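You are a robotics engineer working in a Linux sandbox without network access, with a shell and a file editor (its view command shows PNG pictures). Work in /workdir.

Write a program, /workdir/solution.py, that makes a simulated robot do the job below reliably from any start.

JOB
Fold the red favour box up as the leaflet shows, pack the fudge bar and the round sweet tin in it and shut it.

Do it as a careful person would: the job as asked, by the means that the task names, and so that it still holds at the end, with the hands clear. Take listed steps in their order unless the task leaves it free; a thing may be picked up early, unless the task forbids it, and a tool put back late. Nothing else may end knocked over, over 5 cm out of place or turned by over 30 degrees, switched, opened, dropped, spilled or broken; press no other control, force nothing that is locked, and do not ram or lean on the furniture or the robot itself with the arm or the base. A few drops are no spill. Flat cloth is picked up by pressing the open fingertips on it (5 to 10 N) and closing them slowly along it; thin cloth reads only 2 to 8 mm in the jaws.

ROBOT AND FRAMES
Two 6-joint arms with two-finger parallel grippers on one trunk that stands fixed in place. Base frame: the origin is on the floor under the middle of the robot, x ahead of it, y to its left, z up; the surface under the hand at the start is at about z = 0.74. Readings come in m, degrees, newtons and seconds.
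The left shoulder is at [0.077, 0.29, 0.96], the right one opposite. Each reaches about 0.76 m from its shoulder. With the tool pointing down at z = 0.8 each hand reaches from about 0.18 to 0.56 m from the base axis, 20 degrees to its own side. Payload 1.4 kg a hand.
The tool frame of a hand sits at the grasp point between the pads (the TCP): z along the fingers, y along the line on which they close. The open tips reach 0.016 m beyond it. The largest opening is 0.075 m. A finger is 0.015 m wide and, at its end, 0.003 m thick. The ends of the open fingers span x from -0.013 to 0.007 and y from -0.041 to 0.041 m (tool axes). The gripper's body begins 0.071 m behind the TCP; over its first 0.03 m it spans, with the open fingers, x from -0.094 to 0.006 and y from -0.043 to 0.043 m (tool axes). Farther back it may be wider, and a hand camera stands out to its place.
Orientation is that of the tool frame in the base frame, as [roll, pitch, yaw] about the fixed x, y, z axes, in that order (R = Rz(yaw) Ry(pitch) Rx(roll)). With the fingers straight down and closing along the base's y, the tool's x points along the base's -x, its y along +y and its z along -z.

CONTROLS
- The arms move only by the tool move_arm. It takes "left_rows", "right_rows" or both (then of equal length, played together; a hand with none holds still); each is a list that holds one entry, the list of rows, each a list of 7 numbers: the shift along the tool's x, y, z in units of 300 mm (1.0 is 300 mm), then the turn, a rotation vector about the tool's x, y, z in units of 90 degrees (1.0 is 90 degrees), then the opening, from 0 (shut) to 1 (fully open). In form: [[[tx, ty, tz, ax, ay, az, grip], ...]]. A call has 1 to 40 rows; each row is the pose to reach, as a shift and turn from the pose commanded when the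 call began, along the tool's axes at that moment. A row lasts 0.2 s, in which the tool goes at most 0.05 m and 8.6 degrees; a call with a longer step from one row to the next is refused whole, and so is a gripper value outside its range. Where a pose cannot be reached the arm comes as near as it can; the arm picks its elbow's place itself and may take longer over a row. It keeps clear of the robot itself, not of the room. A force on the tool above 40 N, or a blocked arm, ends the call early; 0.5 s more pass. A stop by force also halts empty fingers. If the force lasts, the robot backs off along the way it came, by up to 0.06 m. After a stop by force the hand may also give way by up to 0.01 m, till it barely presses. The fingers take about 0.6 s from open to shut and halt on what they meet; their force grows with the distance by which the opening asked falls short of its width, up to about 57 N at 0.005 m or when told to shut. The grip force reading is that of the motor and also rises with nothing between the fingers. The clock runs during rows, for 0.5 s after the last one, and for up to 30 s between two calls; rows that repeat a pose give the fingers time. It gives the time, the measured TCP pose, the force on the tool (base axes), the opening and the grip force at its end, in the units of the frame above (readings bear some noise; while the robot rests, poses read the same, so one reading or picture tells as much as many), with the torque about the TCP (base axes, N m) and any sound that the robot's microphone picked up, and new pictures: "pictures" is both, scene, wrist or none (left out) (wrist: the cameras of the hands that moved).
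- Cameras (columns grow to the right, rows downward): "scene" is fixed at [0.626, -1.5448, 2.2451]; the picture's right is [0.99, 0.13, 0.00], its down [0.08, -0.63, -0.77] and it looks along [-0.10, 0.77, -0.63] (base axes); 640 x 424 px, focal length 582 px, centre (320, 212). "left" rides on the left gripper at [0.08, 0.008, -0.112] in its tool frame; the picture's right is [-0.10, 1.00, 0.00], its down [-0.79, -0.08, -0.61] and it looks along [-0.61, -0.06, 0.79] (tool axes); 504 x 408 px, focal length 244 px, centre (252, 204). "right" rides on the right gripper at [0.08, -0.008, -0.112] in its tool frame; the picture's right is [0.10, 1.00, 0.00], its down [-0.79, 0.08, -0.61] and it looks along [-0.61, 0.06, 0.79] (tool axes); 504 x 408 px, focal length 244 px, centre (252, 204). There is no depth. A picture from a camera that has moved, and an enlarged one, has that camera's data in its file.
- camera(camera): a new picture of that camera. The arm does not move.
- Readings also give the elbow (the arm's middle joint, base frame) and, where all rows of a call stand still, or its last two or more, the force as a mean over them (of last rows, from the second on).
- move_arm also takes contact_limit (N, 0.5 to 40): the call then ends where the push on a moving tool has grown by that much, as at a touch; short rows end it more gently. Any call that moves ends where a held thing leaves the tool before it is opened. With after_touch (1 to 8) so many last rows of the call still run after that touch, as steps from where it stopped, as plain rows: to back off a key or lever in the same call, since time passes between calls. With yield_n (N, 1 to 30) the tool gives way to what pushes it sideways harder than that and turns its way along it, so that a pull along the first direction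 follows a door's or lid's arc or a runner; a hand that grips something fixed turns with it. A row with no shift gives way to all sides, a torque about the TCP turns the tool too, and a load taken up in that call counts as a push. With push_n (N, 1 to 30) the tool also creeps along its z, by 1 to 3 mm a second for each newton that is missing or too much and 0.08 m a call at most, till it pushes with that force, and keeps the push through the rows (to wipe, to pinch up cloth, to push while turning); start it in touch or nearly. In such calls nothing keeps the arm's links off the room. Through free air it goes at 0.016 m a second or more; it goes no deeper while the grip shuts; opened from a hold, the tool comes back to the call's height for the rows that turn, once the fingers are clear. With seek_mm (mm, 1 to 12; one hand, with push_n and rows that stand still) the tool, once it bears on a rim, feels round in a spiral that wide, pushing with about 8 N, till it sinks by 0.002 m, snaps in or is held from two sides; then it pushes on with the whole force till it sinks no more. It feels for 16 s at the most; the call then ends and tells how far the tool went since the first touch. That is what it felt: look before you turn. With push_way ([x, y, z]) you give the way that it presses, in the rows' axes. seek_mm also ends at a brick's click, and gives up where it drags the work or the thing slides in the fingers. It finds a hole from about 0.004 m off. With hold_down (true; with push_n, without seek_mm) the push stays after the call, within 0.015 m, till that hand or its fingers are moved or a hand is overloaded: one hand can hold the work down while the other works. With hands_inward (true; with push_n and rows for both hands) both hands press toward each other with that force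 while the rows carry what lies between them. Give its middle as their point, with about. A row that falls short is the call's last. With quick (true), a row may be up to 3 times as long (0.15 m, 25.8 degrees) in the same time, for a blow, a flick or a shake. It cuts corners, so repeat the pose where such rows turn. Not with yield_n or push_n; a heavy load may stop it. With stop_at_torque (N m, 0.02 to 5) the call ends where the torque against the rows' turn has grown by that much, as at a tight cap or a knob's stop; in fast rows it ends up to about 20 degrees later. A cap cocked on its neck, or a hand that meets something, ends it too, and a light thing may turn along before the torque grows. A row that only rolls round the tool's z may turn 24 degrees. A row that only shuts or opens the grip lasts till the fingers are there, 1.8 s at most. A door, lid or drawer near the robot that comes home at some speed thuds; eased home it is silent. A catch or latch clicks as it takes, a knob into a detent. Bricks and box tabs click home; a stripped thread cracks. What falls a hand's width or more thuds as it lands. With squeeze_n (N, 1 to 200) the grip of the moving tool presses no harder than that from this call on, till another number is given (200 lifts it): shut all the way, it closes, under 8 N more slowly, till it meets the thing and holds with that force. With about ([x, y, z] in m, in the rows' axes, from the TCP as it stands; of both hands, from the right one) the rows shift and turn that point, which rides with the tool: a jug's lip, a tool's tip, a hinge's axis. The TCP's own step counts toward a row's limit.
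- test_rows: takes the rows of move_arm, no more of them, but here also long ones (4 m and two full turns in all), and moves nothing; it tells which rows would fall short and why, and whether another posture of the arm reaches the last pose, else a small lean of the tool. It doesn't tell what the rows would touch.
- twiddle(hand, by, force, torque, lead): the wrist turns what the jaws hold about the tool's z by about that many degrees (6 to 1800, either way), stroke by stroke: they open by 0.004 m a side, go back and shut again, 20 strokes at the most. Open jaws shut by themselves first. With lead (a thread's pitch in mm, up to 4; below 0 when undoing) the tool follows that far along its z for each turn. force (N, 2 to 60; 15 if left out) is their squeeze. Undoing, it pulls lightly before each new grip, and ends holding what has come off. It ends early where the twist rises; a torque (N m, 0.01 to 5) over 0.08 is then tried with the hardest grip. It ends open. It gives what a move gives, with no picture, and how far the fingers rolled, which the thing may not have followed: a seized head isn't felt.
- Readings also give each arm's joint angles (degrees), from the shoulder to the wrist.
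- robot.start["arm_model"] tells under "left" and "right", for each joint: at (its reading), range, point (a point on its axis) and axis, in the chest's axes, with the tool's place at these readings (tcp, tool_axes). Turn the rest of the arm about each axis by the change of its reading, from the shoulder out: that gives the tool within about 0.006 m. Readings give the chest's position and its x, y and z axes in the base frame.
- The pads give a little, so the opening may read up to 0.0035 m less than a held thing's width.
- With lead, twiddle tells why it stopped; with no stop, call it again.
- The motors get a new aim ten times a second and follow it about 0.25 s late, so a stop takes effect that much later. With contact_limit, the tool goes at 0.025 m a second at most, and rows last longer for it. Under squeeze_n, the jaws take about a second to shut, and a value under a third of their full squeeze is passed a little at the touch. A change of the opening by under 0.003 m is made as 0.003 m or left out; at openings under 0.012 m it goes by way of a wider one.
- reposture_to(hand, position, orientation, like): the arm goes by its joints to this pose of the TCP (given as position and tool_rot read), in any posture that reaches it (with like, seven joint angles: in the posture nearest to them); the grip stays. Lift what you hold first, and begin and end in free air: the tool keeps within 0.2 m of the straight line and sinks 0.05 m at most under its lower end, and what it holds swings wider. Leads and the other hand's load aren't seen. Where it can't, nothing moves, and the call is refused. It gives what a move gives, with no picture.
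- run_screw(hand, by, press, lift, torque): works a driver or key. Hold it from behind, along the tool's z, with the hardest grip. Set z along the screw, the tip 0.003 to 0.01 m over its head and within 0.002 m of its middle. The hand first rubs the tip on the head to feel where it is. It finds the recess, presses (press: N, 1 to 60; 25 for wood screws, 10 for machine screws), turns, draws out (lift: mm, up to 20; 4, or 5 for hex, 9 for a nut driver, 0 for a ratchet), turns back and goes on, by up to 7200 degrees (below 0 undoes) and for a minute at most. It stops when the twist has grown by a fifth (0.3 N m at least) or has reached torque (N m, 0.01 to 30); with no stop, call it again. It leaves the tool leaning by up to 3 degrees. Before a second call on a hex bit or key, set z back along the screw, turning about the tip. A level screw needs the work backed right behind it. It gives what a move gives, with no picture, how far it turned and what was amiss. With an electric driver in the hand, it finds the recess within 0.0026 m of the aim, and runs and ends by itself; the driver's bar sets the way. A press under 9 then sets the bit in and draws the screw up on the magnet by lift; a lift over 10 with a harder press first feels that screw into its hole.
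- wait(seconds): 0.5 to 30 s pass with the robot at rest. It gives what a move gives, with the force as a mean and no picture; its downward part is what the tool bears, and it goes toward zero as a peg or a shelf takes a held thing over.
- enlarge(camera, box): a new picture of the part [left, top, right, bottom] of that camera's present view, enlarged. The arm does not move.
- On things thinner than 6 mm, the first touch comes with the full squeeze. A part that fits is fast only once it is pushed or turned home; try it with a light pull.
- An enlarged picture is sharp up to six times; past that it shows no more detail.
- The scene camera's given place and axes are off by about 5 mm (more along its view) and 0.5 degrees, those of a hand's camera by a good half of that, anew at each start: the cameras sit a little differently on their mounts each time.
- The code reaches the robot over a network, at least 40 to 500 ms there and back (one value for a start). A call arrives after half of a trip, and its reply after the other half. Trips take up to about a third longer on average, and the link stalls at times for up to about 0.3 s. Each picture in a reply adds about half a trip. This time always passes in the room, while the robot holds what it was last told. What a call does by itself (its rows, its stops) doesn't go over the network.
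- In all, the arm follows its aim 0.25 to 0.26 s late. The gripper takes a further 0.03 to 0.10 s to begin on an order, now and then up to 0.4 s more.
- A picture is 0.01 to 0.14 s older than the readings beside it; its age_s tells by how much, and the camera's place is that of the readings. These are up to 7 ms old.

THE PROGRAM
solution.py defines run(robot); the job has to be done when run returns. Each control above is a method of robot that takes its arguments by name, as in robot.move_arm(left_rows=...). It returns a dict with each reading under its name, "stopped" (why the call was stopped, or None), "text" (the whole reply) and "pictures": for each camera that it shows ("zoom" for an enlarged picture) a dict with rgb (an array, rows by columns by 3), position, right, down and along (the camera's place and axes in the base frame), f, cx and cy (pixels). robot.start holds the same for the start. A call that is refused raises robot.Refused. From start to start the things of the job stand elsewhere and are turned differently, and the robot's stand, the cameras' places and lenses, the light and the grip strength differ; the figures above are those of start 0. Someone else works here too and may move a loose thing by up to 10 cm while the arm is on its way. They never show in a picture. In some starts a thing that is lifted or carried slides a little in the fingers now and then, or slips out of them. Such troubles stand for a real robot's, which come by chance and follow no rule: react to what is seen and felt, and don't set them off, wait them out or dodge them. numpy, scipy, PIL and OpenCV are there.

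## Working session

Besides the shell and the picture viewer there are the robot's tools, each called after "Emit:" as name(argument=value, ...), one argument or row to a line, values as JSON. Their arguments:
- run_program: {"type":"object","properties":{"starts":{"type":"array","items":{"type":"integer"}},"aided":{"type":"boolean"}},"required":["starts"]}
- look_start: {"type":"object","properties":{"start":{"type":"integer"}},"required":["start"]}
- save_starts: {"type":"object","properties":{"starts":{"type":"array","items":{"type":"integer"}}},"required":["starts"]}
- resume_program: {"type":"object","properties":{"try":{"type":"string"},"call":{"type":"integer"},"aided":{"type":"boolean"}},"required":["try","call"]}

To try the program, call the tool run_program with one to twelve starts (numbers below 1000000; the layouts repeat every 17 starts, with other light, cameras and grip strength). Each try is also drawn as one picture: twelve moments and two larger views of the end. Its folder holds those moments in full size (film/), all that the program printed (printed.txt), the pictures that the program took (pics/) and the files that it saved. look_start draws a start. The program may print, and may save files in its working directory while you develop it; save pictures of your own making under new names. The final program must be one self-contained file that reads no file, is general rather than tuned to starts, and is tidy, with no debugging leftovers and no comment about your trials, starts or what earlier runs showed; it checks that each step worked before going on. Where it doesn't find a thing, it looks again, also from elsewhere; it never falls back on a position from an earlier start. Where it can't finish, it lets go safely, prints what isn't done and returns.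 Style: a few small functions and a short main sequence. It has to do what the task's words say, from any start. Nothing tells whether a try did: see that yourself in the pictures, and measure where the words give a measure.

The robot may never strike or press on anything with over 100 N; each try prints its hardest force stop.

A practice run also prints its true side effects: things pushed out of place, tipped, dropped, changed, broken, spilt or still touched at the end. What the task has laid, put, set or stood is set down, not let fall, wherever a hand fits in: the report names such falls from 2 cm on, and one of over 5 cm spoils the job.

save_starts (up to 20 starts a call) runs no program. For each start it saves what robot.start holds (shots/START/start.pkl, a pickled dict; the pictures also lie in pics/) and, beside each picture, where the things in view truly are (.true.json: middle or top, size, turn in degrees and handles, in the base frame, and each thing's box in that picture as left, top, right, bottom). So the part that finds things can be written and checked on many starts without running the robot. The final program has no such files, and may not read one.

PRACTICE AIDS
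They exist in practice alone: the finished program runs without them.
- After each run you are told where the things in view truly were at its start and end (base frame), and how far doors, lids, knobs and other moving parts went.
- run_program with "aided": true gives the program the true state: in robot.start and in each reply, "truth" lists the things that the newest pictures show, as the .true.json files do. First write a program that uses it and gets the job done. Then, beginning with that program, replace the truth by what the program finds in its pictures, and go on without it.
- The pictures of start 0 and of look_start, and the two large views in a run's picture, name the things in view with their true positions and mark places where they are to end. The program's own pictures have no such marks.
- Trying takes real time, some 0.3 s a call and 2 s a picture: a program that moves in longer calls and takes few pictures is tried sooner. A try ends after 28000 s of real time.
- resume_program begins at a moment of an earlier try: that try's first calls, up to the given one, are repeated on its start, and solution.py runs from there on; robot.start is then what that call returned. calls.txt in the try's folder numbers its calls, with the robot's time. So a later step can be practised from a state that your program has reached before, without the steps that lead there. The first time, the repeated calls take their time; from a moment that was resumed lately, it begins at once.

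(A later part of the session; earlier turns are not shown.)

```bash
cd /workdir/dev; cat src/d_*.py; cat plr.py | head -30
```

```text
# ---------------------------------------------------------------- seeing the table and the goods

SIZES = {"board": mm(140, 220, 9), "fudge bar": mm(90, 44, 19), "sweet tin": mm(54, 54, 20)}
GOODS = ("fudge bar", "sweet tin")
SQUEEZE = {"fudge bar": 5, "sweet tin": 12}
SIDE_SHADE = {"board": 1, "fudge bar": 0.5, "sweet tin": -0.7}
LEAST_FIT = {"board": 0.3, "fudge bar": 0.92, "sweet tin": 2}
CORNERS = np.array([(1, 1), (-1, 1), (-1, -1), (1, -1)]) / 2
LABEL = 0.46 * np.array([(cos(angle), sin(angle)) for angle in range(0, 360, 10)])


def level_grid(centre, reach, cell):
    steps = np.arange(-reach, reach, cell)
    return centre + np.stack(np.meshgrid(steps, steps, [0], indexing="ij"), -1)[:, :, 0]


TRUNK = np.array([[(-0.2, -0.49, 0.79), (0.165, 0.49, 0.865)], [(-0.2, -0.38, 0.865), (0.11, 0.38, 0.94)]])
CELL = 0.005
PLAN = level_grid((0.55, 0, TABLE), 0.85, CELL)


def cell_of(points):
    return tuple(np.moveaxis(((points - PLAN[0, 0]) / CELL + 0.5).clip(0, len(PLAN) - 1).astype(int), -1, 0)[:2])


def rectify(view, eye, image, grid):
    """The image's values at these points of the room; NaN where the view does not show them."""
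    points = apply(inv(eye), grid)
    values = sample(image, view.project(points))
    values[~view.shows(points)] = np.nan
    return values


def log_colours(view, blur):
    return np.log(cv2.GaussianBlur(np.float32(view.rgb), (0, 0), blur) + 20)


def slopes(image):
    """An image's gradients, with all clear edges about equally strong."""
    slope = np.nan_to_num(np.gradient(image))
    return slope / (norm(slope, axis=0) + 0.02)


def bright_rims(image):
    """A map that is positive on the bright side of edges and negative on their dark side."""
    return -sum(np.gradient(slope, axis=axis) for axis, slope in enumerate(slopes(image)))


def best_outline(name, rims, grid, sides=(0, 0), on_top=0, on_sides=0):
    """How well a thing fits at best a map of bright rims and maps of how its top and sides look, and its top's pose there."""
    cell, fits = grid[1, 0, 0] - grid[0, 0, 0], []
    half = int(SIZES[name].max() / cell) + 5

    def filled(corners):
        outline = cv2.convexHull(np.int32(16 * (corners[:, ::-1] / cell + half)))
        return cv2.fillConvexPoly(np.zeros((2 * half + 1,) * 2), outline, 1, shift=4)

    for yaw in range(0, 180, 180 if name == "sweet tin" else 2):
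        corners = (LABEL if name == "sweet tin" else CORNERS) * SIZES[name][:2] @ spin(Z, -yaw)[:2, :2]
        top = filled(corners)
        side = filled(np.r_[corners, corners + sides]) - top
        terms = [(rims, (top + SIDE_SHADE[name] * side) / cv2.arcLength(np.float32(corners / cell), True)),
                 (on_top, top / top.sum()), (on_sides, side / (side.sum() + 1))]
        score = sum(cv2.filter2D(0 * rims + image, -1, kernel) for image, kernel in terms)
        fits.append((score.max(), pose(grid.reshape(-1, 3)[score.argmax()], yaw * Z)))
    return max(fits, key=lambda fit: fit[0])


def depth_in(cells):
    """How far each cell of the plan lies inside these; less than zero outside them."""
    return CELL * (ndimage.distance_transform_edt(cells) - ndimage.distance_transform_edt(~cells))


class Room:
    """A plan of the table: where it is bare, where something pale stands on it or by it, and where the loose things lie."""

    def __init__(self):
        self.votes, self.things = np.zeros((5, *PLAN.shape[:2]), np.float32), {}
        self.to_edge = self.to_tall = np.ones(PLAN.shape[:2])
        self.lean = 0 * PLAN

    def add(self, view, eye, box):
        """Count what a picture shows at each cell. The bare table is the smooth region round the flat blank."""
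        rgb = log_colours(view, 1.5)
        smooth = (norm(np.gradient(rgb, axis=(0, 1)), axis=0).max(2) < 0.012) & ~view.red & np.isinf(view.cover)
        regions = ndimage.label(ndimage.binary_opening(smooth, iterations=2))[0]
        round_blank = apply(inv(eye) @ box, 1.1 * np.concatenate([points[cut] for points, _, cut in RIMS.values()]))
        counts = np.bincount(regions[view.index(view.project(round_blank))], minlength=regions.max() + 1)
        bare = (counts[regions] > 8) & (regions > 0)
        if bare.any():
            tint = rgb - np.median(rgb[bare], 0)
            pale = (np.ptp(tint, axis=2) < 0.25) & (tint.mean(2) > -0.3)
            maps = np.ones_like(bare), ndimage.binary_dilation(bare, iterations=4), pale, view.red
            self.votes[:4] += np.nan_to_num([rectify(view, eye, image, PLAN) for image in maps])
            self.votes[4] += bright_rims(rectify(view, eye, rgb[..., 1] - rgb[..., 2], PLAN + SIZES["board"] * Z))

    def survey(self, panels):
        """Draw the plan. Of the tall things, the leaflet has red on it and leans back; a wall goes on beside the robot."""
        seen, bare, pale, red, rims = self.votes
        blank = np.min([beside(name, apply(inv(T), PLAN)) for name, T in panels.items()], 0) < 0.015
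        bare = blank | ndimage.binary_closing(blank | (bare > 0.3 * seen), iterations=3)
        score, self.things["board"] = best_outline("board", rims / (seen + 1), PLAN + SIZES["board"] * Z)
        if score < 0.25:
            raise Failed("the board with the goods is not to be seen")
        board = self.gap_to("board", PLAN) < 0.03
        patches = ndimage.label(ndimage.binary_opening(~bare & ~board & (pale > 0.5 * seen) & (PLAN[..., 0] > 0.28)))[0]
        tall = (patches > 0) & (np.bincount(patches.ravel())[patches] * CELL**2 > 0.012)
        leaflet = depth_in(bare | board | (red <= 0.15 * seen)) < depth_in(~tall).clip(0) + 0.13
        wall = (tall & ~leaflet)[cell_of(np.maximum(PLAN, (0.42, -1, 0)))]
        self.to_edge, self.to_tall = depth_in(bare | board), depth_in(~tall & ~wall)
        nearest = sorted(PLAN[leaflet & tall] - panels["floor"][:3, 3], key=norm)[:150]
        self.lean = 0.48 * leaflet[..., None] * unit(sum(nearest, 0 * X))

    def gap_to(self, name, points):
        outside = abs(apply(inv(self.things[name]), points) + SIZES[name] * Z / 2) - SIZES[name] / 2
        return norm(outside.clip(0), axis=-1) + outside[..., :2].max(-1).clip(max=0) * (outside[..., 2] < 0)

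    def locate(self, name, view, eye, centre, reach):
        """Find a thing within reach of this place, on the board or beside it."""
        grid, camera = level_grid(centre, reach, 0.0015), eye[:3, 3]
        sides = SIZES[name][2] * (camera - centre)[:2] / (camera[2] - TABLE)
        colours = rectify(view, eye, log_colours(view, 0.8), grid)
        card = ndimage.maximum_filter(ndimage.minimum_filter(view.red, 15), 23)
        colours[(self.to_edge[cell_of(grid)] < -0.02) | (rectify(view, eye, card, grid) > 0)] = np.nan
        for other in self.things.keys() - {name, "board"}:
            colours[self.gap_to(other, grid) < 0.005] = np.nan
        red, green, blue = np.moveaxis(colours, 2, 0)
        white, printed = ndimage.maximum_filter(np.nan_to_num(green), 30), norm(slopes(red), axis=0)
        shade, *looks = {"board": (green - blue,), "fudge bar": (blue, printed - 2 * (blue < white - 0.5)),
                         "sweet tin": (blue, printed, red < white - 1)}[name]
        score, top = best_outline(name, bright_rims(shade), grid, sides, *looks)
        if score < LEAST_FIT[name]:
            raise Failed(f"the {name} is not to be seen")
        on_board = name != "board" and self.gap_to("board", np.r_[top[:2, 3], TABLE + 0.001]) < 0
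        level = TABLE + on_board * SIZES["board"][2] + SIZES[name][2]
        top[:3, 3] += (top[:3, 3] - camera) * (level - top[2, 3]) / (top[2, 3] - camera[2])
        self.things[name] = top

    def gap(self, points, leeway=0):
        """How far these points are from the robot's trunk and, with this leeway, from what is on the table."""
        return np.min([self.to_tall[cell_of(points - self.lean[cell_of(points)] * (points[..., 2:] - TABLE))] + leeway,
                       *(self.gap_to(name, points) + leeway for name in self.things),
                       *(norm(points - points.clip(*block), axis=-1) for block in TRUNK)], 0)


from kin import *
from ld import grid
import glob
def px(p): return np.int32(((np.array([.95,.85])-p[...,:2])/.004)[...,::-1])
ims=[];R=pickle.load(open('/workdir/dev/rooms.pkl','rb'))
for s in sys.argv[1].split(','):
    room=Room();room.__dict__.update(pickle.load(open(glob.glob(f'/workdir/runs/{s}/mark_sur.pkl')[0],'rb'))['room'] if '_' in s else R[int(s)])
    G=np.stack(np.meshgrid(.95-.004*np.arange(240),.85-.004*np.arange(300),[TABLE+.005],indexing='ij'),-1)[:,:,0]
    im=np.uint8(np.stack([200*(room.to_tall[cell_of(G)]<0),70*(room.to_edge[cell_of(G)]>0),255*(room.gap_to('board',G)<0)],-1)).copy();im[(G[...,0]<.165)&(abs(G[...,1])<.49)]+=50
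    im[:,12::25]//=2;im[12::25]//=2
    cv2.putText(im,s[-3:],(250,20),0,.6,(255,255,255));ims.append(im)
grid(ims,4)
```

```bash
cd /workdir/dev; cat > /tmp/e.py <<'E'
from ed import *
fn('c','''    def clench(self, width):
        """Shut the jaws by force if they have halted at more than this width."""
        if self.width > width:
            for force in (30, 40, 200):
                self.move(Step(self.goal), squeeze_n=force)
''','clench')
sub('g','''pace=0.005)
    arm.clench()''','''pace=0.005)
    arm.clench(CARD)''')
sub('g','''    arm.clench()
    if arm.width > 0.0105:
        arm.move(Step(nip, 0.026), *steps[-2:], Step(nip), Step(nip))
''','''    if arm.width > 0.0105:
        arm.move(Step(nip, 0.026), *steps[-2:], Step(nip), Step(nip))
    arm.clench(0.0105)
''')
sub('g','''    arm.move(Step(nip))
''','''    arm.move(Step(nip), Step(nip))
''')
E
./py /tmp/e.py; cat ld.py; cat rm.py | head -30
```

```text
from base import *
import zlib,json,copy
from PIL import Image
_P={}
def pics(d):
    if d not in _P:
        _P[d]={}
        for f in glob.glob(d+'/pics/*.png'):
            a=np.array(Image.open(f).convert('RGB'));_P[d][zlib.crc32(np.ascontiguousarray(a[::7,::7]).tobytes())]=f
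    return _P[d]
def load(f,after=True):
    st=pickle.load(open(f,'rb'));P=pics(os.path.dirname(f));t=Tracker.__new__(Tracker);t.__dict__.update(st['tracker'])
    if after: t.state=st['after']
    V=[View(c,dict(p,rgb=np.array(Image.open(P[p['rgb']]).convert('RGB'))),a) for c,p,a in st['views']]
    for v in V: t.hide_robot(v)
    return st,t,V
def looks(run): return sorted(glob.glob(f'/workdir/runs/{run}/look*.pkl'))
def grid(ims,cols,name='z',scale=1):
    h=max(i.shape[0] for i in ims);w=max(i.shape[1] for i in ims);o=np.zeros((h*-(-len(ims)//cols),w*cols,3),np.uint8)
    for k,i in enumerate(ims): o[k//cols*h:k//cols*h+i.shape[0],k%cols*w:k%cols*w+i.shape[1]]=np.nan_to_num(i)
    Image.fromarray(cv2.resize(o,None,fx=scale,fy=scale,interpolation=cv2.INTER_AREA)).save(f'/workdir/pics/{name}.png')
def replay(f,rig=None,**k):
    """run Rig.look on a saved look; with rig given, keep its tracker"""
    st,t,V=load(f,False);r=Rig.__new__(Rig);r.__dict__.update(dict(trusted={'left','right'}),**st['rig']);r.readings=st['readings'];r.tracker=rig.tracker if rig else t
    if rig: r.trusted=rig.trusted
    if k.pop('first',0): r.trusted=set()
    r.left,r.right=r.arms=Arm.__new__(Arm),Arm.__new__(Arm)
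    for a,d in zip(r.arms,st['arms']): a.__dict__.update(d);a.rig=r
    for v in V: r.tracker.hide_robot(v)
    r.view=lambda c,s=0:[v for v in V if v.camera==c][0];r.st=st;r.V=V;r.good=r.look(**k);return r
from ld import *
I=[];R={}
for s in(0,2,3,5,7,8,10,11,12,13,15,16):
    room=Room();r=None;o=''
    for k,f in enumerate(looks(f'051_start{s}')[:8]):
        r=replay(f,r,**({} if k else dict(first=1,far=.35,turn=180)));t=r.tracker;o+=f'{len(r.good)}{len(r.trusted)} '
        for v in r.good:
            if v.camera in r.trusted: room.add(v,t.camera(v,t.state),r.box)
    try: room.survey(r.panels())
    except Failed as e: print(s,e);continue
    sc=0;bare=room.to_edge>0;R[s]=room.__dict__
    g=np.mean([r.st['T'][n]['centre'] for n in('fudge bar','round sweet tin')],0)
    print(s,np.round(bearing(*room.lean.sum((0,1))[1::-1])),end="; ")
    seen,b,p,_,_=room.votes
    I.append(np.stack([255*(room.to_tall<0)+200*norm(room.lean,axis=2),200*b/(seen+1e-6)+55*bare,255*(room.gap_to('board',PLAN+.005*Z)<0)+60*(seen==0)],-1).clip(0,255)[50:260,40:320][::-1,::-1])
[r.pop('votes') for r in R.values()];pickle.dump(R,open('rooms.pkl','wb'));grid(I,4,scale=1)
```

```bash
cd /workdir/dev; cat > rm2.py <<'E'
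from ld import *
I=[]
for run in sys.argv[1].split(','):
    room=Room();r=None;ims=[]
    for k,f in enumerate(looks(run)[:9]):
        st,t,V=load(f);box=on_table(*t.state[SLIDE])
        for v in V:
            if k or v.camera=='scene': room.add(v,t.camera(v,t.state),box)
        if k in(0,8): ims.append(cv2.resize(V[0 if k==0 else 2].rgb,(280,210),interpolation=cv2.INTER_AREA))
    room.survey(panel_poses(box,np.zeros(len(CREASES))));bare=room.to_edge>0
    seen,b,p,_,_=room.votes
    I+=ims*(len(sys.argv)>2)+[np.stack([255*(room.to_tall<0)+200*norm(room.lean,axis=2),200*b/(seen+1e-6)+55*bare,255*(room.gap_to('board',PLAN+.005*Z)<0)+60*(seen==0)],-1).clip(0,255)[50:260,40:320][::-1,::-1]]
grid(I,3 if len(sys.argv)>2 else 4,scale=1.3 if len(sys.argv)>2 else 1)
E
./py rm2.py 074_start21,068_start4 1
```

```text
(no output)
```

View /workdir/pics/z.png

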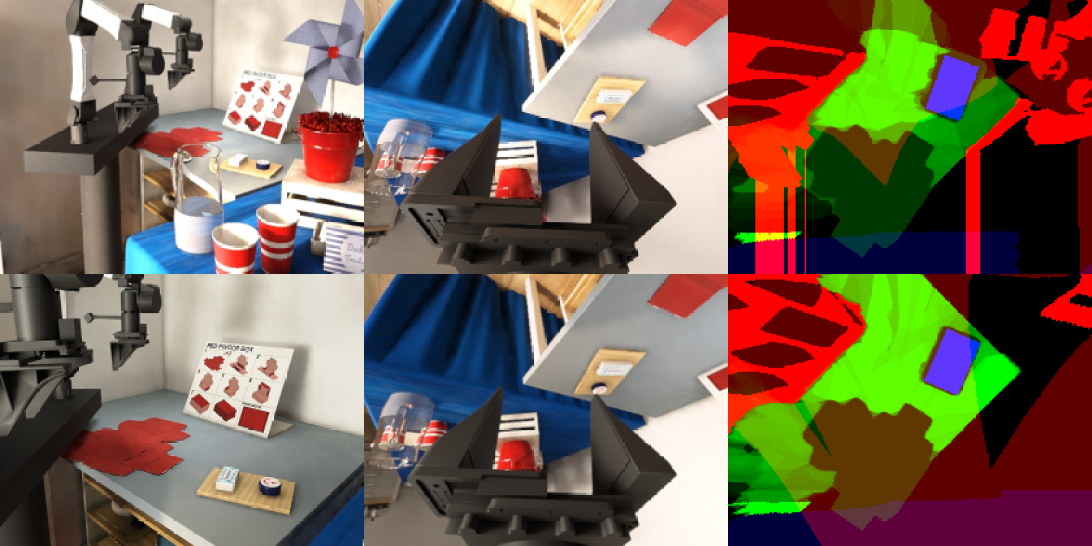

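```bash
cd /workdir/dev; cat > /tmp/e.py <<'E'
from ed import *
sub('d','''        patches = ndimage.label(ndimage.binary_opening(~bare & ~board & (pale > 0.5 * seen) & (PLAN[..., 0] > 0.28)))[0]
        tall = (patches > 0) & (np.bincount(patches.ravel())[patches] * CELL**2 > 0.012)
''','''        covered = ndimage.binary_opening(~bare & ~board & (pale > 0.5 * seen) & (PLAN[..., 0] > 0.28))
        patches = ndimage.label(covered & (depth_in(depth_in(covered) > 0.025) > -0.08))[0]
        tall = (patches > 0) & (np.bincount(patches.ravel())[patches] * CELL**2 > 0.012)
''')
sub('d','''        wall = (tall & ~leaflet)[cell_of(np.maximum(PLAN, (0.42, -1, 0)))]''','''        wall = (tall & ~leaflet & (abs(PLAN[..., 1]) > 0.38))[cell_of(np.maximum(PLAN, (0.42, -1, 0)))]''')
sub('e','''    for arm in rig.arms:
        arm.synchronise()
    look_round(0.35''','''    rig.room = Room()
    for arm in rig.arms:
        arm.synchronise()
    look_round(0.35''')
E
./py /tmp/e.py; ./py rm2.py $(cd ../runs; ls -d 074_* 068_* | tr '\n' ',' | sed 's/,$//')
```

```text
(no output)
```

View /workdir/pics/z.png

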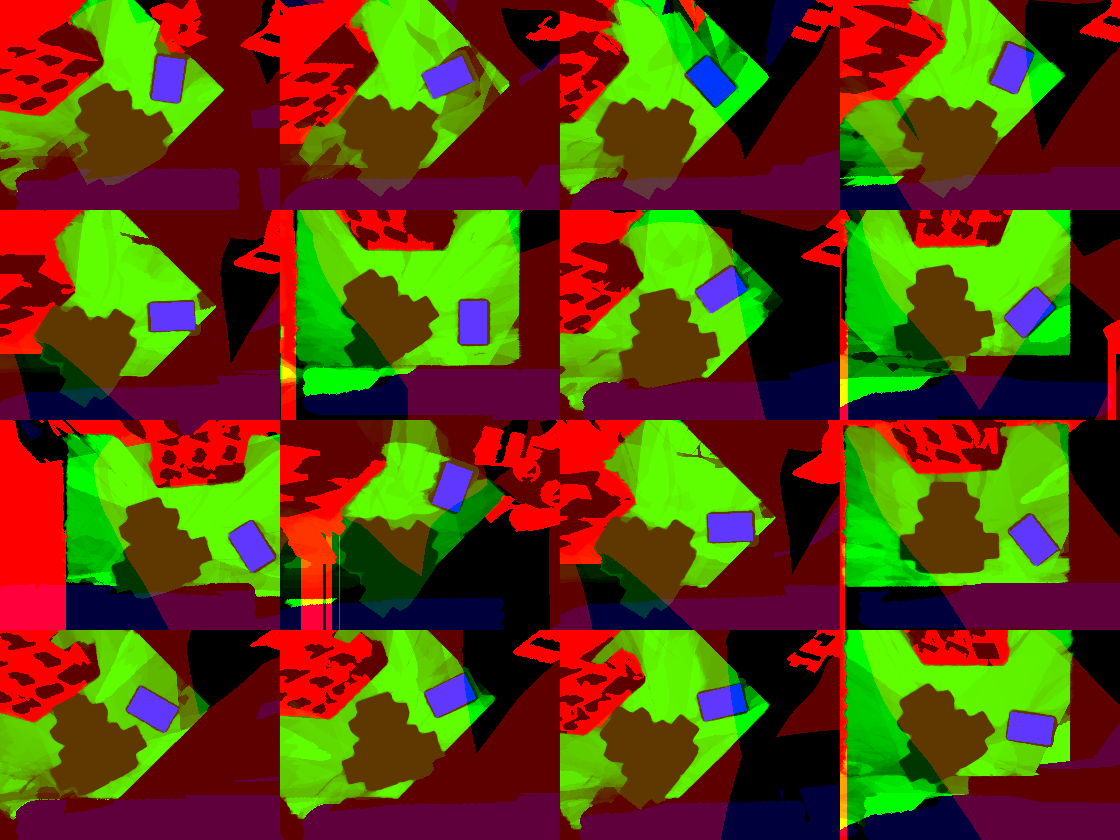

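```bash
cd /workdir/dev; cat > /tmp/m.py <<'E'
from ld import *
I=[]
for k,c in((1,0),(1,1),(1,2),(3,1),(5,1),(7,2)):
    st,t,V=load(looks('074_start21')[k]);view=V[c];box=on_table(*t.state[SLIDE]);eye=t.camera(view,t.state)
    rgb = log_colours(view, 1.5);g=norm(np.gradient(rgb, axis=(0, 1)), axis=0).max(2)
    smooth = (g < 0.012) & ~view.red & np.isinf(view.cover)
    regions = ndimage.label(ndimage.binary_opening(smooth, iterations=2))[0]
    rb = apply(inv(eye) @ box, 1.1 * np.concatenate([points[cut] for points, _, cut in RIMS.values()]))
    counts = np.bincount(regions[view.index(view.project(rb))], minlength=regions.max() + 1)
    bare = (counts[regions] > 8) & (regions > 0);im=view.rgb.copy();im[bare,2]=0;im[smooth&~bare,0]=0;I.append(cv2.resize(im,(300,230),interpolation=cv2.INTER_AREA));print(np.median(g[bare]).round(4),end=' ')
grid(I,3)
E
./py /tmp/m.py
```

```text
0.0054 0.0045 0.0038 0.0038 0.0039 0.0042 
```

View /workdir/pics/z.png

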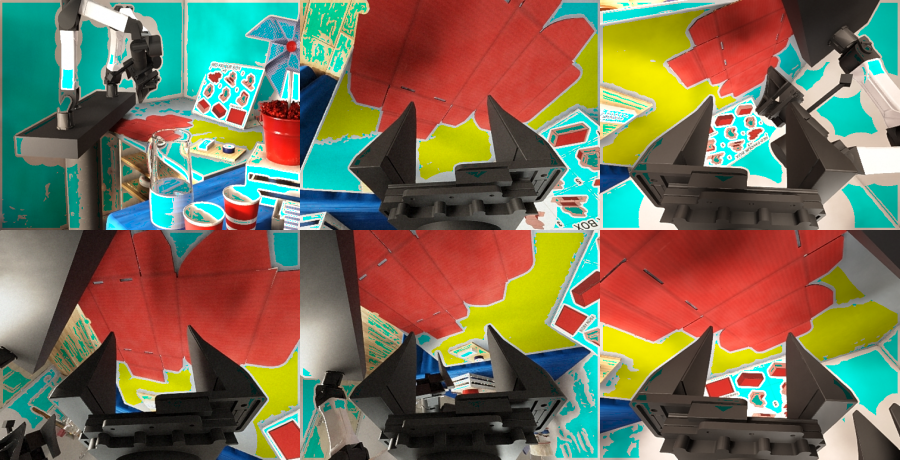

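```bash
cd /workdir/dev; cat > /tmp/e.py <<'E'
from ed import *
sub('d','''            self.votes[:4] += np.nan_to_num([rectify(view, eye, image, PLAN) for image in maps])
            self.votes[4] += bright_rims(''','''            weight = 0.1 if view.camera == "scene" else 1
            self.votes[:4] += weight * np.nan_to_num([rectify(view, eye, image, PLAN) for image in maps])
            self.votes[4] += weight * bright_rims(''')
E
./py /tmp/e.py; sed -i 's/    seen,b,p,_,_=room.votes/    seen,b,p,_,rr=room.votes;g=np.mean([st["T"][n]["centre"] for n in("fudge bar","round sweet tin")],0);print(run[9:],round(best_outline("board", rr \/ (seen + 1), PLAN)[0],2),int(1000*norm((room.things["board"][:3,3]-g)[:2])),end="; ")/; s/scale=1.3 if len(sys.argv)>2 else 1)/scale=1.3 if len(sys.argv)>2 else .8)/' rm2.py;  ./py rm2.py $(cd ../runs; ls -d 074_* 068_* | tr '\n' ',' | sed 's/,$//')
```

```text
0 0.5 2; 10 0.46 5; 2 0.56 5; 4 0.54 10; 5 0.53 4; 6 0.52 3; 7 0.49 6; 9 0.5 4; 20 0.4 9; 21 0.47 5; 22 0.52 5; 28 0.52 3; 30 0.54 7; 31 0.59 8; 32 0.54 4; 33 0.45 7; 
```

View /workdir/pics/z.png

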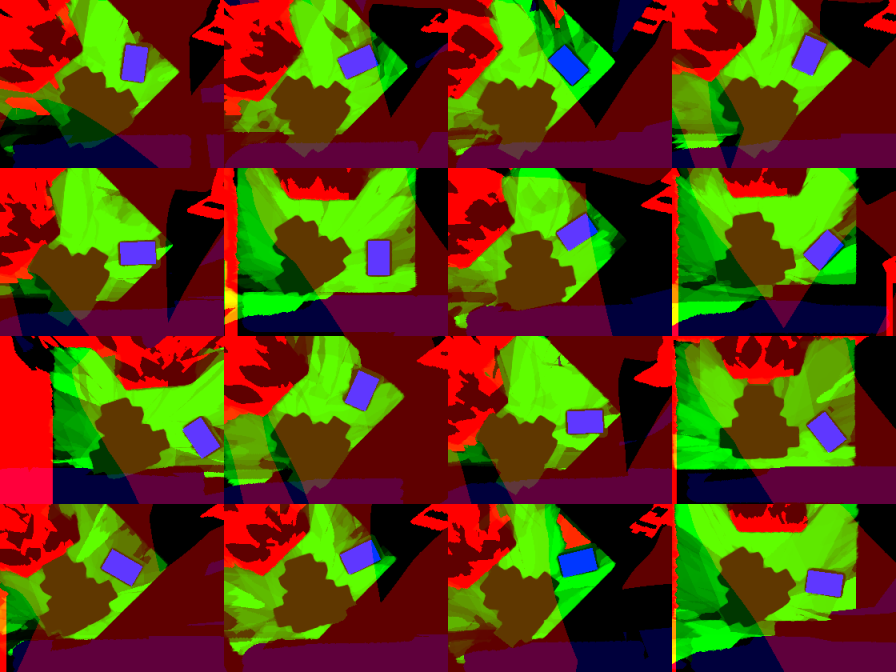

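```bash
cd /workdir/dev; cat > /tmp/e.py <<'E'
from ed import *
sub('d','''            weight = 0.1 if view.camera == "scene" else 1
            self.votes[:4] += weight * np.nan_to_num([rectify(view, eye, image, PLAN) for image in maps])
''','''            votes, weight = np.nan_to_num([rectify(view, eye, image, PLAN) for image in maps]), 0.1 if view.camera == "scene" else 1
            self.votes[:4] += np.maximum(weight, 0.3 * votes[1]) * votes
''')
E
./py /tmp/e.py; sed -i 's/else .8)/else .6)/' rm2.py; ./py rm2.py $(cd ../runs; ls -d 074_* 068_* 067_start1 067_start12 067_start3 066_start8| tr '\n' ',' | sed 's/,$//')
```

```text
8 0.63 4; 1 0.59 7; 12 0.56 1; 3 0.48 5; 0 0.5 2; 10 0.46 5; 2 0.56 5; 4 0.54 10; 5 0.53 4; 6 0.51 3; 7 0.49 6; 9 0.5 4; 20 0.4 9; 21 0.47 5; 22 0.52 5; 28 0.52 3; 30 0.54 7; 31 0.59 8; 32 0.54 4; 33 0.45 7; 
```

View /workdir/pics/z.png

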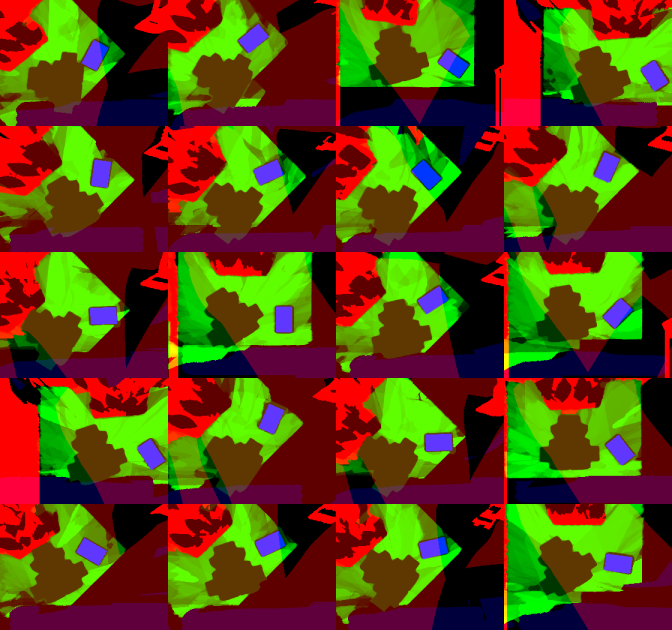

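```bash
cd /workdir/runs; awk '/MARK wl/{p=1} /MARK wr/{p=0} p' 074_start20/log.txt | grep -E 'rlw|Trying' | cut -c1-110; echo; sed -n '/^. 84 /,/^. 94 /p' 074_start32/log.txt | cut -c1-110; echo; sed -n '/^. 96 /,/^. 112 /p' 074_start33/log.txt | cut -c1-110
```

```text
. 366 twist r 139 20 182 e -2 1 0 F -2 2 -1 w29.9/0  rlw:46 
+ 369 look twist 0.83  d 2 -1 0 rlw:46/46
. 374 sweep r 107 24 126 e 1 -1 -4 F -1 2 -2 w0.0/43 [398 182 -86] rlw:84 
! 377 look sweep 0.83  d 1 -2 0 rlw:47/84
! 381 look confirm 0.76  d 1 -1 0 rlw:47/81
. 382 sweep r 107 23 125 e 1 -1 -4 F -2 2 -1 w0.0/43  rlw:88 
! 385 look sweep 0.86  d 1 -2 0 rlw:51/87
Trying again: the right lid wing is not folded far enough.
+ 393 look attempt 0.86  d 1 -1 0 rlw:86/86 llw:83/84

. 84 ear_hands l 67 -74 37 e -1 -1 -1 F 2 -1 -2 w21.1/0 [362 271 -35 z2 t1] fw:36 
. 86 ear_hands r 205 -348 238 e -1 -2 0 F 0 2 0 w75.0/0 [320 481 -65 z136 t36] fw:42 bw:11 
! 90 look attempt 0.00** LOST d 26 -233 27 fw:35/42 bw:0/11
!NOTE 92 stopped in row 19 (left hand):  at 44 N 
Trying again: the left hand was stopped on its way.
. 93 ear_hands l -16 59 55 e -4 -3 2 F -1 -1 1 w17.4/0 [385 389 -41 z2 t1] fw:78 bw:6 
!NOTE 94 heard: thud
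. 95 ear_hands r 208 -346 237 e 0 -1 0 F 2 1 1 w75.0/0 [313 452 -45] fw:54 bw:3 
+ 99 look attempt 0.79**  d 0 0 0 fw:52/54
+ 103 look take_hold 0.85  d 0 0 0
Trying again: the left hand cannot reach its work.
. 104 ear_hands l -9 -10 241 e -1 2 0 F 0 -2 -1 w75.0/0  
. 107 ear_hands r 188 -209 237 e 0 -1 -1 F -1 3 1 w75.0/0  
+ 111 look attempt 0.89  d 1 -2 0 fw:51/54
+ 115 look take_hold 0.87  d 1 -2 0
Trying again: the left hand cannot reach its work.
. 116 ear_hands l -152 138 240 e 0 4 2 F 3 -3 0 w75.0/0  
. 118 ear_hands r 188 -209 237 e 0 0 0 F 0 2 0 w75.0/0  
+ 122 look attempt 0.87  d 1 -1 0 fw:51/54
+ 126 look take_hold 0.86  d 1 -1 0
! <run_path>.Failed: the left hand cannot reach its work
. 126  l -152 133 238 e 0 3 0 F -1 1 0 w75.0/0  
. 126  r 188 -209 238 e 0 0 0 F 0 -1 -2 w75.0/0  

. 96 ear_hands l 69 -72 38 e 1 0 1 F -1 0 -2 w20.3/0 [428 229 -56 z3 t2] fw:37 
. 98 ear_hands r 293 -294 243 e 1 -1 1 F -2 0 -2 w74.9/0 [437 235 -55] fw:35 bw:0 
! 102 look attempt 0.76  d -2 0 0 fw:111/35
! 106 look take_hold 0.73  d -2 0 0 fw:112/35
+ 110 look confirm 0.79*  d -2 0 0
. 111 take_hold l -55 -55 28 e 0 0 -1 F -1 -2 1 w0.0/41  
Trying again: the left hand has not got the front wall.
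. 112 ear_hands l -55 -55 28 e 0 0 -1 F -1 -2 2 w15.1/0  
```

```bash
cd /workdir/dev; cat > /tmp/e.py <<'E'
from ed import *
sub('h','.min() < 0.015','.min() < 0.05')
E
./py /tmp/e.py; cat src/b_*.py; cat vt.py
```

```text
# ---------------------------------------------------------------- seeing the box

SLIDE, TILT, ANGLES = [0, 1, 5], [2, 3, 4], slice(6, 22)
ERRORS = {"left": slice(22, 40), "right": slice(40, 58)}
JITTER = {"left": slice(58, 64), "right": slice(64, 70)}
MOUNT = {"left": slice(70, 76), "right": slice(76, 82), "scene": slice(82, 88)}
ERROR_SPREAD = np.r_[0.01, 0.005, 0.004, 0.4, 0.7, 0.3, [0.4] * 3, [2.5] * 3, 0.001, 0.05, 0.1, 0.4, 0.6, 0.001]
JITTER_SPREAD = np.repeat([0.0006, 0.13], 3)
MOUNT_SPREAD = np.repeat([0.003, 0.25], 3)
FINGER_OUTLINE = np.array([(7, 19, -43.3), (6.5, 7.5, -14.9), (6.1, 2.4, 13.3), (4.7, 2.2, 16), (3.6, 0.2, 16),
                           (-11.1, -0.1, 7.8), (-45.3, 1.6, -33.1)]) / 1000
BEAM_BALLS = np.array([(x, y, 0.826) for x in (0.01, 0.07, 0.13) for y in np.linspace(-0.45, 0.45, 25)])


def dots_along(corners, spacing):
    """Evenly spaced points on a polyline, and its direction at each."""
    dots = [(a + (b - a) * (i + 0.5) / n, unit(b - a)) for a, b in zip(corners, corners[1:])
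            for n in [max(1, round(norm(b - a) / spacing))] for i in range(n)]
    return np.array(dots).transpose(1, 0, 2)


def beside(name, points):
    """How far these points of the flat blank lie outside a panel's outline."""
    outline = PANELS[name].outline
    out = unit((np.roll(outline, -1, 0) - outline) @ spin(Z, 90)[:3, :3])
    return (out @ np.swapaxes(points, -1, -2) - (outline * out).sum(1)[:, None]).max(-2)


def rim_of(name):
    """Points round a panel, the rim's direction at each, and whether it is a cut edge rather than a crease."""
    outline = PANELS[name].outline
    points, along = dots_along(np.r_[outline, outline[:1]], 0.008)
    joined = [other for other in PANELS if name == PANELS[other].parent or other == PANELS[name].parent]
    return points, along, np.all([beside(other, points + 0.001 * np.cross(along, Z)) > 0 for other in joined], 0)


RIMS = {name: rim_of(name) for name in PANELS}
RIM_PANEL = np.concatenate([[number] * len(rim[0]) for number, rim in enumerate(RIMS.values(), 1)])
RIM_CUT = np.concatenate([rim[2] for rim in RIMS.values()])
FINGER_RIM = dots_along(FINGER_OUTLINE, 0.005)


def redness(rgb):
    r, g, b = np.moveaxis(rgb.astype(np.float32), -1, 0)
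    return (r - g - np.maximum(g - b, 0)) / (r + g + 20)


def sample(image, pixels):
    """The image's values at a two-dimensional array of pixels; NaN outside it."""
    return cv2.remap(np.float32(image), np.float32(pixels), None, cv2.INTER_LINEAR, borderValue=(np.nan,) * 3)


def box_rims(poses):
    """For panel poses in a camera's frame: points round the faces it sees, their directions and the faces' normals."""
    rims = []
    for name, T in poses.items():
        points, along, _ = RIMS[name]
        face = -np.sign((T[..., :3, 3] * T[..., :3, 2]).sum(-1))[..., None, None]
        normal = face * T[..., None, :3, 2] + 0 * points
        rims.append((apply(T, points) + normal * CARD / 2, face * (apply(T, along) - T[..., None, :3, 3]), normal))
    return [np.concatenate(part, -2) for part in zip(*rims)]


def cast_on_box(poses, rays):
    """How far along each ray the box lies, and the number of the panel there if it is red: the lid's outside is not."""
    depth, red = np.full(rays.shape[:-1], np.inf), np.zeros(rays.shape[:-1], int)
    for number, (name, T) in enumerate(poses.items(), 1):
        eye, way = inv(T)[..., None, :3, 3], rays @ T[..., :3, :3]
        far = -eye[..., 2] / (way[..., 2] + 1e-12)
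        hit = (far > 0) & (far < depth) & (beside(name, eye + way * far[..., None]) < 0)
        depth, red = np.where(hit, far, depth), np.where(hit, number * ((name != "lid") | (eye[..., 2] > 0)), red)
    return depth, red


def edge_offsets(strength, steps):
    """Where each row of edge strengths peaks, and whether it has a clear peak."""
    strength = np.nan_to_num(strength).clip(0)
    peak = (strength * (1 - 0.5 * abs(steps) / abs(steps).max())).argmax(1)
    weight = strength**2 * (abs(np.arange(len(steps)) - peak[:, None]) <= 3)
    return weight @ steps / (weight.sum(1) + 1e-9), weight.max(1) > 6**2


class View:
    """A picture, with the motor angles and jaw widths of both arms when it was taken."""

    def __init__(self, camera, picture, arms):
        self.camera, self.arms = camera, arms
        self.rgb, self.focal = picture["rgb"], picture["f"]
        self.centre = np.array([picture["cx"], picture["cy"]]) - 0.5
        self.red = redness(cv2.GaussianBlur(self.rgb, (0, 0), 0.7)) > 0.2
        soft = cv2.GaussianBlur(np.float32(self.red), (0, 0), 1.5)
        outward = bearing(*np.gradient(-soft))
        border = self.red & ~ndimage.binary_erosion(self.red, border_value=1) & (soft > 0.4)
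        self.to_border = np.array([cv2.distanceTransform(np.uint8(~border | (cos(outward - way) < cos(25))), cv2.DIST_L2, 3)
                                   for way in range(0, 360, 20)])
        self.cover = np.full(self.red.shape, np.inf, np.float32)

    def project(self, points):
        return points[..., :2] / np.maximum(points[..., 2:], 0.005) * self.focal + self.centre

    def rays(self, pixels):
        return np.concatenate([(pixels - self.centre) / self.focal, np.ones_like(pixels[..., :1])], -1)

    def index(self, pixels):
        return tuple((pixels[..., 1 - i] + 0.5).clip(0, self.red.shape[i] - 1).astype(int) for i in (0, 1))

    def shows(self, points):
        """Whether these points (camera frame) are in the picture and not behind the robot."""
        return (points[..., 2] > 0.04) & (points[..., 2] < self.cover[self.index(self.project(points))])

    def draw_robot(self, balls, radii):
        self.cover[:] = np.inf
        for i in np.argsort(-balls[:, 2]):
            if balls[i, 2] > radii[i] + 0.01:
                size = self.focal * radii[i] * norm(balls[i]) / balls[i, 2]**2
                cv2.circle(self.cover, self.project(balls[i]).astype(int).tolist(), int(min(size, 150)), balls[i, 2], -1)
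        cv2.rectangle(self.cover, (0, 0), self.red.shape[::-1], 0, 8)

    def edges(self, points, along):
        """The pixels of these rim points and the way out of the rim at each."""
        pixels = self.project(points)
        return pixels, unit(self.project(points + 0.001 * along) - pixels) @ np.array([[0, 1], [-1, 0]])

    def due(self, poses):
        """The rim points that have to show as a border of red, and those of them that have red again beyond."""
        points, along, normal = box_rims(poses)
        pixels, out = self.edges(points, along)
        cut = ((self.project(points - normal * CARD) - pixels) * out).sum(-1)
        beyond, red_beyond = cast_on_box(poses, self.rays(pixels + (5 + cut.clip(0))[..., None] * out))
        _, red_within = cast_on_box(poses, self.rays(pixels + (cut - 2)[..., None] * out))
        plain = (beyond > points[..., 2] - 0.008) & (red_within == RIM_PANEL) & self.shows(points)
        return plain & ((red_beyond == 0) | RIM_CUT & (cut > 1.2)), red_beyond > 0

    def support(self, points, along, tolerance):
        """How well the picture bears out each rim point, from 1 down to -1."""
        pixels, out = self.edges(points, along)
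        reach = np.maximum(self.focal * tolerance / points[..., 2].clip(0.04), 2)
        way = np.round(bearing(out[..., 1], out[..., 0]) / 20).astype(int) % 18
        miss = self.to_border[(way, *self.index(pixels))].clip(max=1e4) / reach
        filled = self.red[self.index(pixels - reach[..., None] * out)]
        return self.shows(points) * ((1 - miss**2).clip(-0.5) - 0.5 * ~filled)

    def match(self, pixels, out, red_beyond, reach):
        """Look within `reach` pixels of each rim point of the box, and then of the fingers, for the real edge."""
        steps, n = np.arange(-reach - 6, reach + 6.1, 0.5), len(red_beyond)
        rgb = sample(self.rgb, pixels[:, None] + steps[:, None] * out[:, None])
        red, level, chroma = redness(rgb), rgb[..., 0], rgb[..., 0] - rgb[..., 1]

        def at(values, shift):
            return values[:, 12 + shift:values.shape[1] - 12 + shift]

        leaves_card = (at(red, -4) > 0.2) & (at(level, 12) > 0.3 * at(level, -4))
        leaves_card[:n] &= red_beyond[:, None] | (at(red, 12)[:n] < 0.12)
        leaves_finger = (at(red, -5) < 0.2) & (at(level, 4) > 1.6 * at(level, -4))
        strength = np.r_[((at(chroma, -1) - at(chroma, 1)) * leaves_card)[:n],
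                         ((at(level, 1) - at(level, -1)) * leaves_finger)[n:]]
        return edge_offsets(strength, steps[12:-12])


def floor_pose(state):
    return pose(state[..., :3]) @ spin(Z, state[..., 5]) @ spin(Y, state[..., 4]) @ spin(X, state[..., 3])


class Fit(NamedTuple):
    """A state with its covariance, and how many rim points were due and found in each picture."""

    state: np.ndarray
    doubt: np.ndarray
    due: np.ndarray
    found: np.ndarray

    def surplus(self, share=0.5):
        return (self.found - share * self.due).sum()


class Tracker:
    """A Kalman filter for the box's pose, its crease angles and the errors of the arms and the cameras.

    It is fed with the edges of the box and of the fingers in the pictures.
    """

    def __init__(self, mounts):
        self.mounts, self.state = mounts, np.zeros(88)
        self.doubt = np.diag(np.r_[[1] * 22, ERROR_SPREAD, ERROR_SPREAD, JITTER_SPREAD, JITTER_SPREAD,
                                   MOUNT_SPREAD, MOUNT_SPREAD, 2.5 * MOUNT_SPREAD]**2)

    def links(self, hand, joints):
        return true_links(hand, joints, self.state[ERRORS[hand]])

    def reset(self, index, spread, value=None):
        """Forget what was known of these entries of the state."""
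        index = np.arange(len(self.state))[index]
        self.doubt[index] = self.doubt[:, index] = 0
        self.doubt[index, index] = np.square(spread)
        if value is not None:
            self.state[index] = value

    def mount(self, view, state):
        return self.mounts[view.camera] @ pose(*np.split(state[..., MOUNT[view.camera]], 2, -1))

    def camera(self, view, state):
        if view.camera == "scene":
            return self.mount(view, state)
        tool = true_links(view.camera, view.arms[view.camera][0], state[..., ERRORS[view.camera]])[..., -1, :, :]
        return tool @ pose(*np.split(state[..., JITTER[view.camera]], 2, -1)) @ self.mount(view, state)

    def hide_robot(self, view):
        balls = [hull(self.links(hand, joints), width) for hand, (joints, width) in view.arms.items()]
        radii = [BALL_RADIUS + (0.003 if hand == view.camera else 0.01) for hand in view.arms]
        view.draw_robot(apply(inv(self.camera(view, self.state)), np.vstack([*balls, BEAM_BALLS])),
                        np.hstack([*radii, np.full(len(BEAM_BALLS), 0.052)]))

    def panels_seen(self, view, state):
        return panel_poses(inv(self.camera(view, state)) @ floor_pose(state), state[..., ANGLES].T)

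    def edges(self, view, state):
        """The pixels of the rims of the box and of the fingers, and the way out at each."""
        rims, T = [box_rims(self.panels_seen(view, state))[:2]], inv(self.mount(view, state))
        if view.camera != "scene" and view.arms[view.camera][1] > 0.07:
            for side in (1, -1):
                rims.append((apply(T, (FINGER_RIM[0] + view.arms[view.camera][1] / 2 * Y) * (1, side, 1)),
                             apply(T, side * FINGER_RIM[1] * (1, side, 1)) - T[..., None, :3, 3]))
        return view.edges(*(np.concatenate(part, -2) for part in zip(*rims)))

    def search(self, views, state, index, spread, far):
        """The state with these entries changed to what fits the pictures best; `spread` moves the rims about so `far`."""
        rims = []
        for view in views:
            poses = self.panels_seen(view, state)
            points, along = (part[view.due(poses)[0]][::2] for part in box_rims(poses)[:2])
            rims.append((view, apply(inv(poses["floor"]), points), along @ poses["floor"][:3, :3]))

        def scores(states, tolerance):
            return sum(view.support(apply(T, points), apply(T, along) - T[:, None, :3, 3], tolerance).sum(1)
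                       for view, points, along in rims for T in [inv(self.camera(view, states)) @ floor_pose(states)])

        best, reach = state[None], far
        for tolerance in [t for t in (0.03, 0.015, 0.008) if t < far] + [0.004]:
            count = int(np.clip(24 * (reach / tolerance)**3, 400, 40000))
            states = best[np.arange(count) % len(best)]
            states[len(best):, index] += RANDOM.uniform(-1, 1, (count - len(best), 3)) * spread * reach / far
            merits = np.concatenate([scores(part, tolerance) for part in np.array_split(states, count // 400)])
            merits = merits - 3 * norm((states - state)[:, index] / spread, axis=1)
            best, reach = states[np.argsort(-merits, kind="stable")[:8]], 0.8 * tolerance
        return best[0]

    def scan(self, views, state, crease):
        """The state with this crease at the angle that fits the pictures best."""
        index = ANGLES.start + CREASES.index(crease)
        change = np.r_[0, np.arange(0, 125, 3) - state[index]]
        states = state + np.outer(change, np.eye(len(state))[index])
        score = -np.minimum((change / 8)**2, 5)
        for view in views:
            poses = self.panels_seen(view, states)
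            score += (view.support(*box_rims(poses)[:2], 0.004) * view.due(poses)[0]).sum(1)
        return states[score.argmax()]

    def measure(self, view, state, reach):
        """The edges' offsets from where they are due, their slopes by the state, and the rim points due and found."""
        due, red_beyond = view.due(self.panels_seen(view, state))
        pixels, out = self.edges(view, state + 1e-5 * np.eye(len(state) + 1, len(state), -1))
        offset, seen = view.match(pixels[0], out[0], red_beyond, reach)
        seen[:len(due)] &= due
        slopes = ((pixels[1:, seen] - pixels[0, seen]) * out[0, seen]).sum(2).T / 1e-5
        return offset[seen], slopes, due[None], (seen & (abs(offset) < 2))[None, :len(due)]

    def fit(self, views, guess):
        """The state near `guess` that fits the pictures."""
        state, prior = guess, inv(self.doubt)
        guess = np.r_[guess[:ANGLES.stop], self.state[ANGLES.stop:]]
        for reach in (14, 8, 4, 3, 3):
            offset, J, due, found = map(np.concatenate, zip(*(self.measure(view, state, reach) for view in views)))
            step = np.zeros(len(state))
            for _ in range(4):
                weight = 1 / (1 + (reach / 4)**2 + 3 * (offset - J @ step)**2)
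                doubt = inv(prior + J.T * weight @ J)
                step = doubt @ (J.T @ (weight * offset) + prior @ (guess - state))
            state = state + step
        return Fit(state, doubt, due.sum(1), found.sum(1))


"""vt.py run [first last]: replay saved looks, print the wrong ones"""
from ld import *
import sys,time
lo,hi=map(int,sys.argv[2:4]) if len(sys.argv)>2 else (46,9999);n=0;t0=time.time()
off=(lambda s:s['after'][:2]-s['T']['red favour box']['centre'][:2])(pickle.load(open(looks(sys.argv[1])[7],'rb')))
for p in looks(sys.argv[1]):
    k=int(p[-8:-4])
    if not lo<=k<=hi: continue
    n+=1;st,t,V=load(p,False)
    class R: tracker=t;trusted={'left','right','scene'}
    try: replay(p,R)
    except Failed: print(k,st['caller'],'LOST');continue
    s=t.state;T=st['T'];b=T['red favour box'];d=np.r_[(s[:2]-b['centre'][:2]-off)*1000,s[5]-b['yaw']]
    bad=[f"{''.join(w[0] for w in c.split())}:{s[slot(c)]:.0f}/{T[c]['now']:.0f}" for c in CREASES if c in T and T[c].get('n',0)>k-3 and abs(s[slot(c)]-T[c]['now'])>5 and c not in st['rig']['known']]
    if bad or (abs(d)>(4,4,2)).any(): print(k,st['caller'],d.round(),*bad)
print(n,'looks',round((time.time()-t0)/n,1),'s each')
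```

```bash
cd /workdir/dev; cat > sc.py <<'E'
"""collect scan score curves (edge, region) for saved looks"""
from ld import *
from multiprocessing import Pool
def curves(t,V,state,crease):
    index=slot(crease);A=np.arange(0,125,3);states=state+np.outer(A-state[index],np.eye(len(state))[index]);E=[];R=[]
    for view in V:
        poses=t.panels_seen(view,states);E.append((view.support(*box_rims(poses)[:2], 0.004) * view.due(poses)[0]).sum(1))
        rim=RIMS[crease][0];points=apply(poses[crease],rim+0.15*(rim.mean(0)-rim)).reshape(-1,3)[::5];points=points[view.shows(points)]
        R.append(((cast_on_box(poses,np.broadcast_to(points,(len(A),*points.shape)))[1]>0)!=view.red[view.index(view.project(points))]).sum(1))
    return np.array(E),np.array(R)
def one(run):
    out=[]
    for p in looks(run)[9:]:
        st=pickle.load(open(p,'rb'));k=int(p[-8:-4]);T=st['T']
        C=[c for c in st['rig']['bent'] if c in T and T[c].get('n',0)>k-3 and (st['caller']!='attempt' or T[c]['now']>3)]
        if not C or norm(st['after'][:2]-T['red favour box']['centre'][:2])>.02: continue
        st,t,V=load(p);s=t.state.copy()
        for c in CREASES:
            if c in T and T[c].get('n',0)>k-3 and abs(s[slot(c)]-T[c]['now'])>5: s[slot(c)]=T[c]['now']
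        for c in C: out.append((run,k,c,T[c]['now'],st['tracker']['state'][slot(c)],*curves(t,V,s,c)))
    return out
if __name__=='__main__':
    runs=[os.path.basename(d) for r in sys.argv[1:] for d in sorted(glob.glob(f'/workdir/runs/{r}_*'))]
    with Pool(2) as P: pickle.dump(sum(P.map(one,runs,1),[]),open('/tmp/sc.pkl','wb'))
E
cat > /tmp/se.py <<'E'
import pickle,numpy as np
D=pickle.load(open('/tmp/sc.pkl','rb'));A=np.arange(0,125,3);print(len(D))
for w,cap in((0,5),(0,10),(.3,5),(.6,5),(1,5),(1,10),(2,10),(4,20)):
    bad=[]
    for run,k,c,true,exp,E,R in D:
        a=A[(E.sum(0)-w*R.sum(0)-np.minimum(((A-exp)/8)**2,cap)).argmax()]
        if abs(a-true)>9: bad.append(f"{run[9:]}:{k}{''.join(x[0] for x in c.split())}{a}/{true:.0f}")
    print(w,cap,len(bad),*bad[:12])
E
time ./py sc.py 068 074; ./py /tmp/se.py
```

```text
516
0 5 15 0:376rfe96/86 0:546rlw96/85 10:225rfe33/86 10:495l102/91 2:226rfe39/86 2:507rlw69/84 6:208rfe39/86 20:377rlw51/84 20:385rlw51/87 20:504tf78/59 22:259rfe30/86 28:181lfe96/86
0 10 10 0:376rfe96/86 0:546rlw96/85 10:495l102/91 2:226rfe39/86 2:507rlw69/84 6:208rfe39/86 20:504tf78/59 28:181lfe96/86 30:220rfe75/86 33:256rfe33/86
0.3 5 12 0:376rfe96/86 10:225rfe33/86 2:226rfe39/86 6:208rfe39/86 20:504tf78/59 22:259rfe30/86 28:181lfe96/86 28:380tf117/50 30:220rfe51/86 30:406tf60/49 31:195rfe33/86 33:256rfe33/86
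0.6 5 14 0:376rfe96/86 10:225rfe33/86 2:226rfe39/86 5:320rwt93/40 6:208rfe39/86 20:369rlw99/46 20:504tf78/59 22:259rfe30/86 28:181lfe96/86 28:380tf117/50 30:220rfe51/86 30:406tf60/49
1 5 20 0:376rfe96/86 10:225rfe33/86 10:339llw105/46 10:393tf60/50 2:226rfe39/86 5:320rwt99/40 6:208rfe39/86 9:208rfe39/86 20:369rlw99/46 20:504tf78/59 22:259rfe30/86 28:181lfe96/86
1 10 16 0:376rfe96/86 10:393tf60/50 2:226rfe39/86 5:320rwt99/40 6:208rfe39/86 20:369rlw99/46 20:504tf42/59 22:259rfe30/86 28:181lfe96/86 28:380tf117/50 30:220rfe51/86 30:406tf60/49
2 10 23 0:376rfe96/86 10:225rfe33/86 10:339llw105/46 10:393tf60/50 2:226rfe39/86 5:320rwt99/40 5:361row27/39 6:208rfe39/86 7:422tf63/50 20:369rlw99/46 20:504tf42/59 22:259rfe30/86
4 20 28 0:376rfe117/86 10:225rfe120/86 10:339llw57/46 10:393tf60/50 2:226rfe39/86 5:320rwt99/40 5:361row27/39 6:148fw66/79 6:208rfe39/86 6:327llw96/86 7:259rfe120/86 7:422tf63/50
real	1m47.662s
user	3m8.916s
sys	0m5.772s
```

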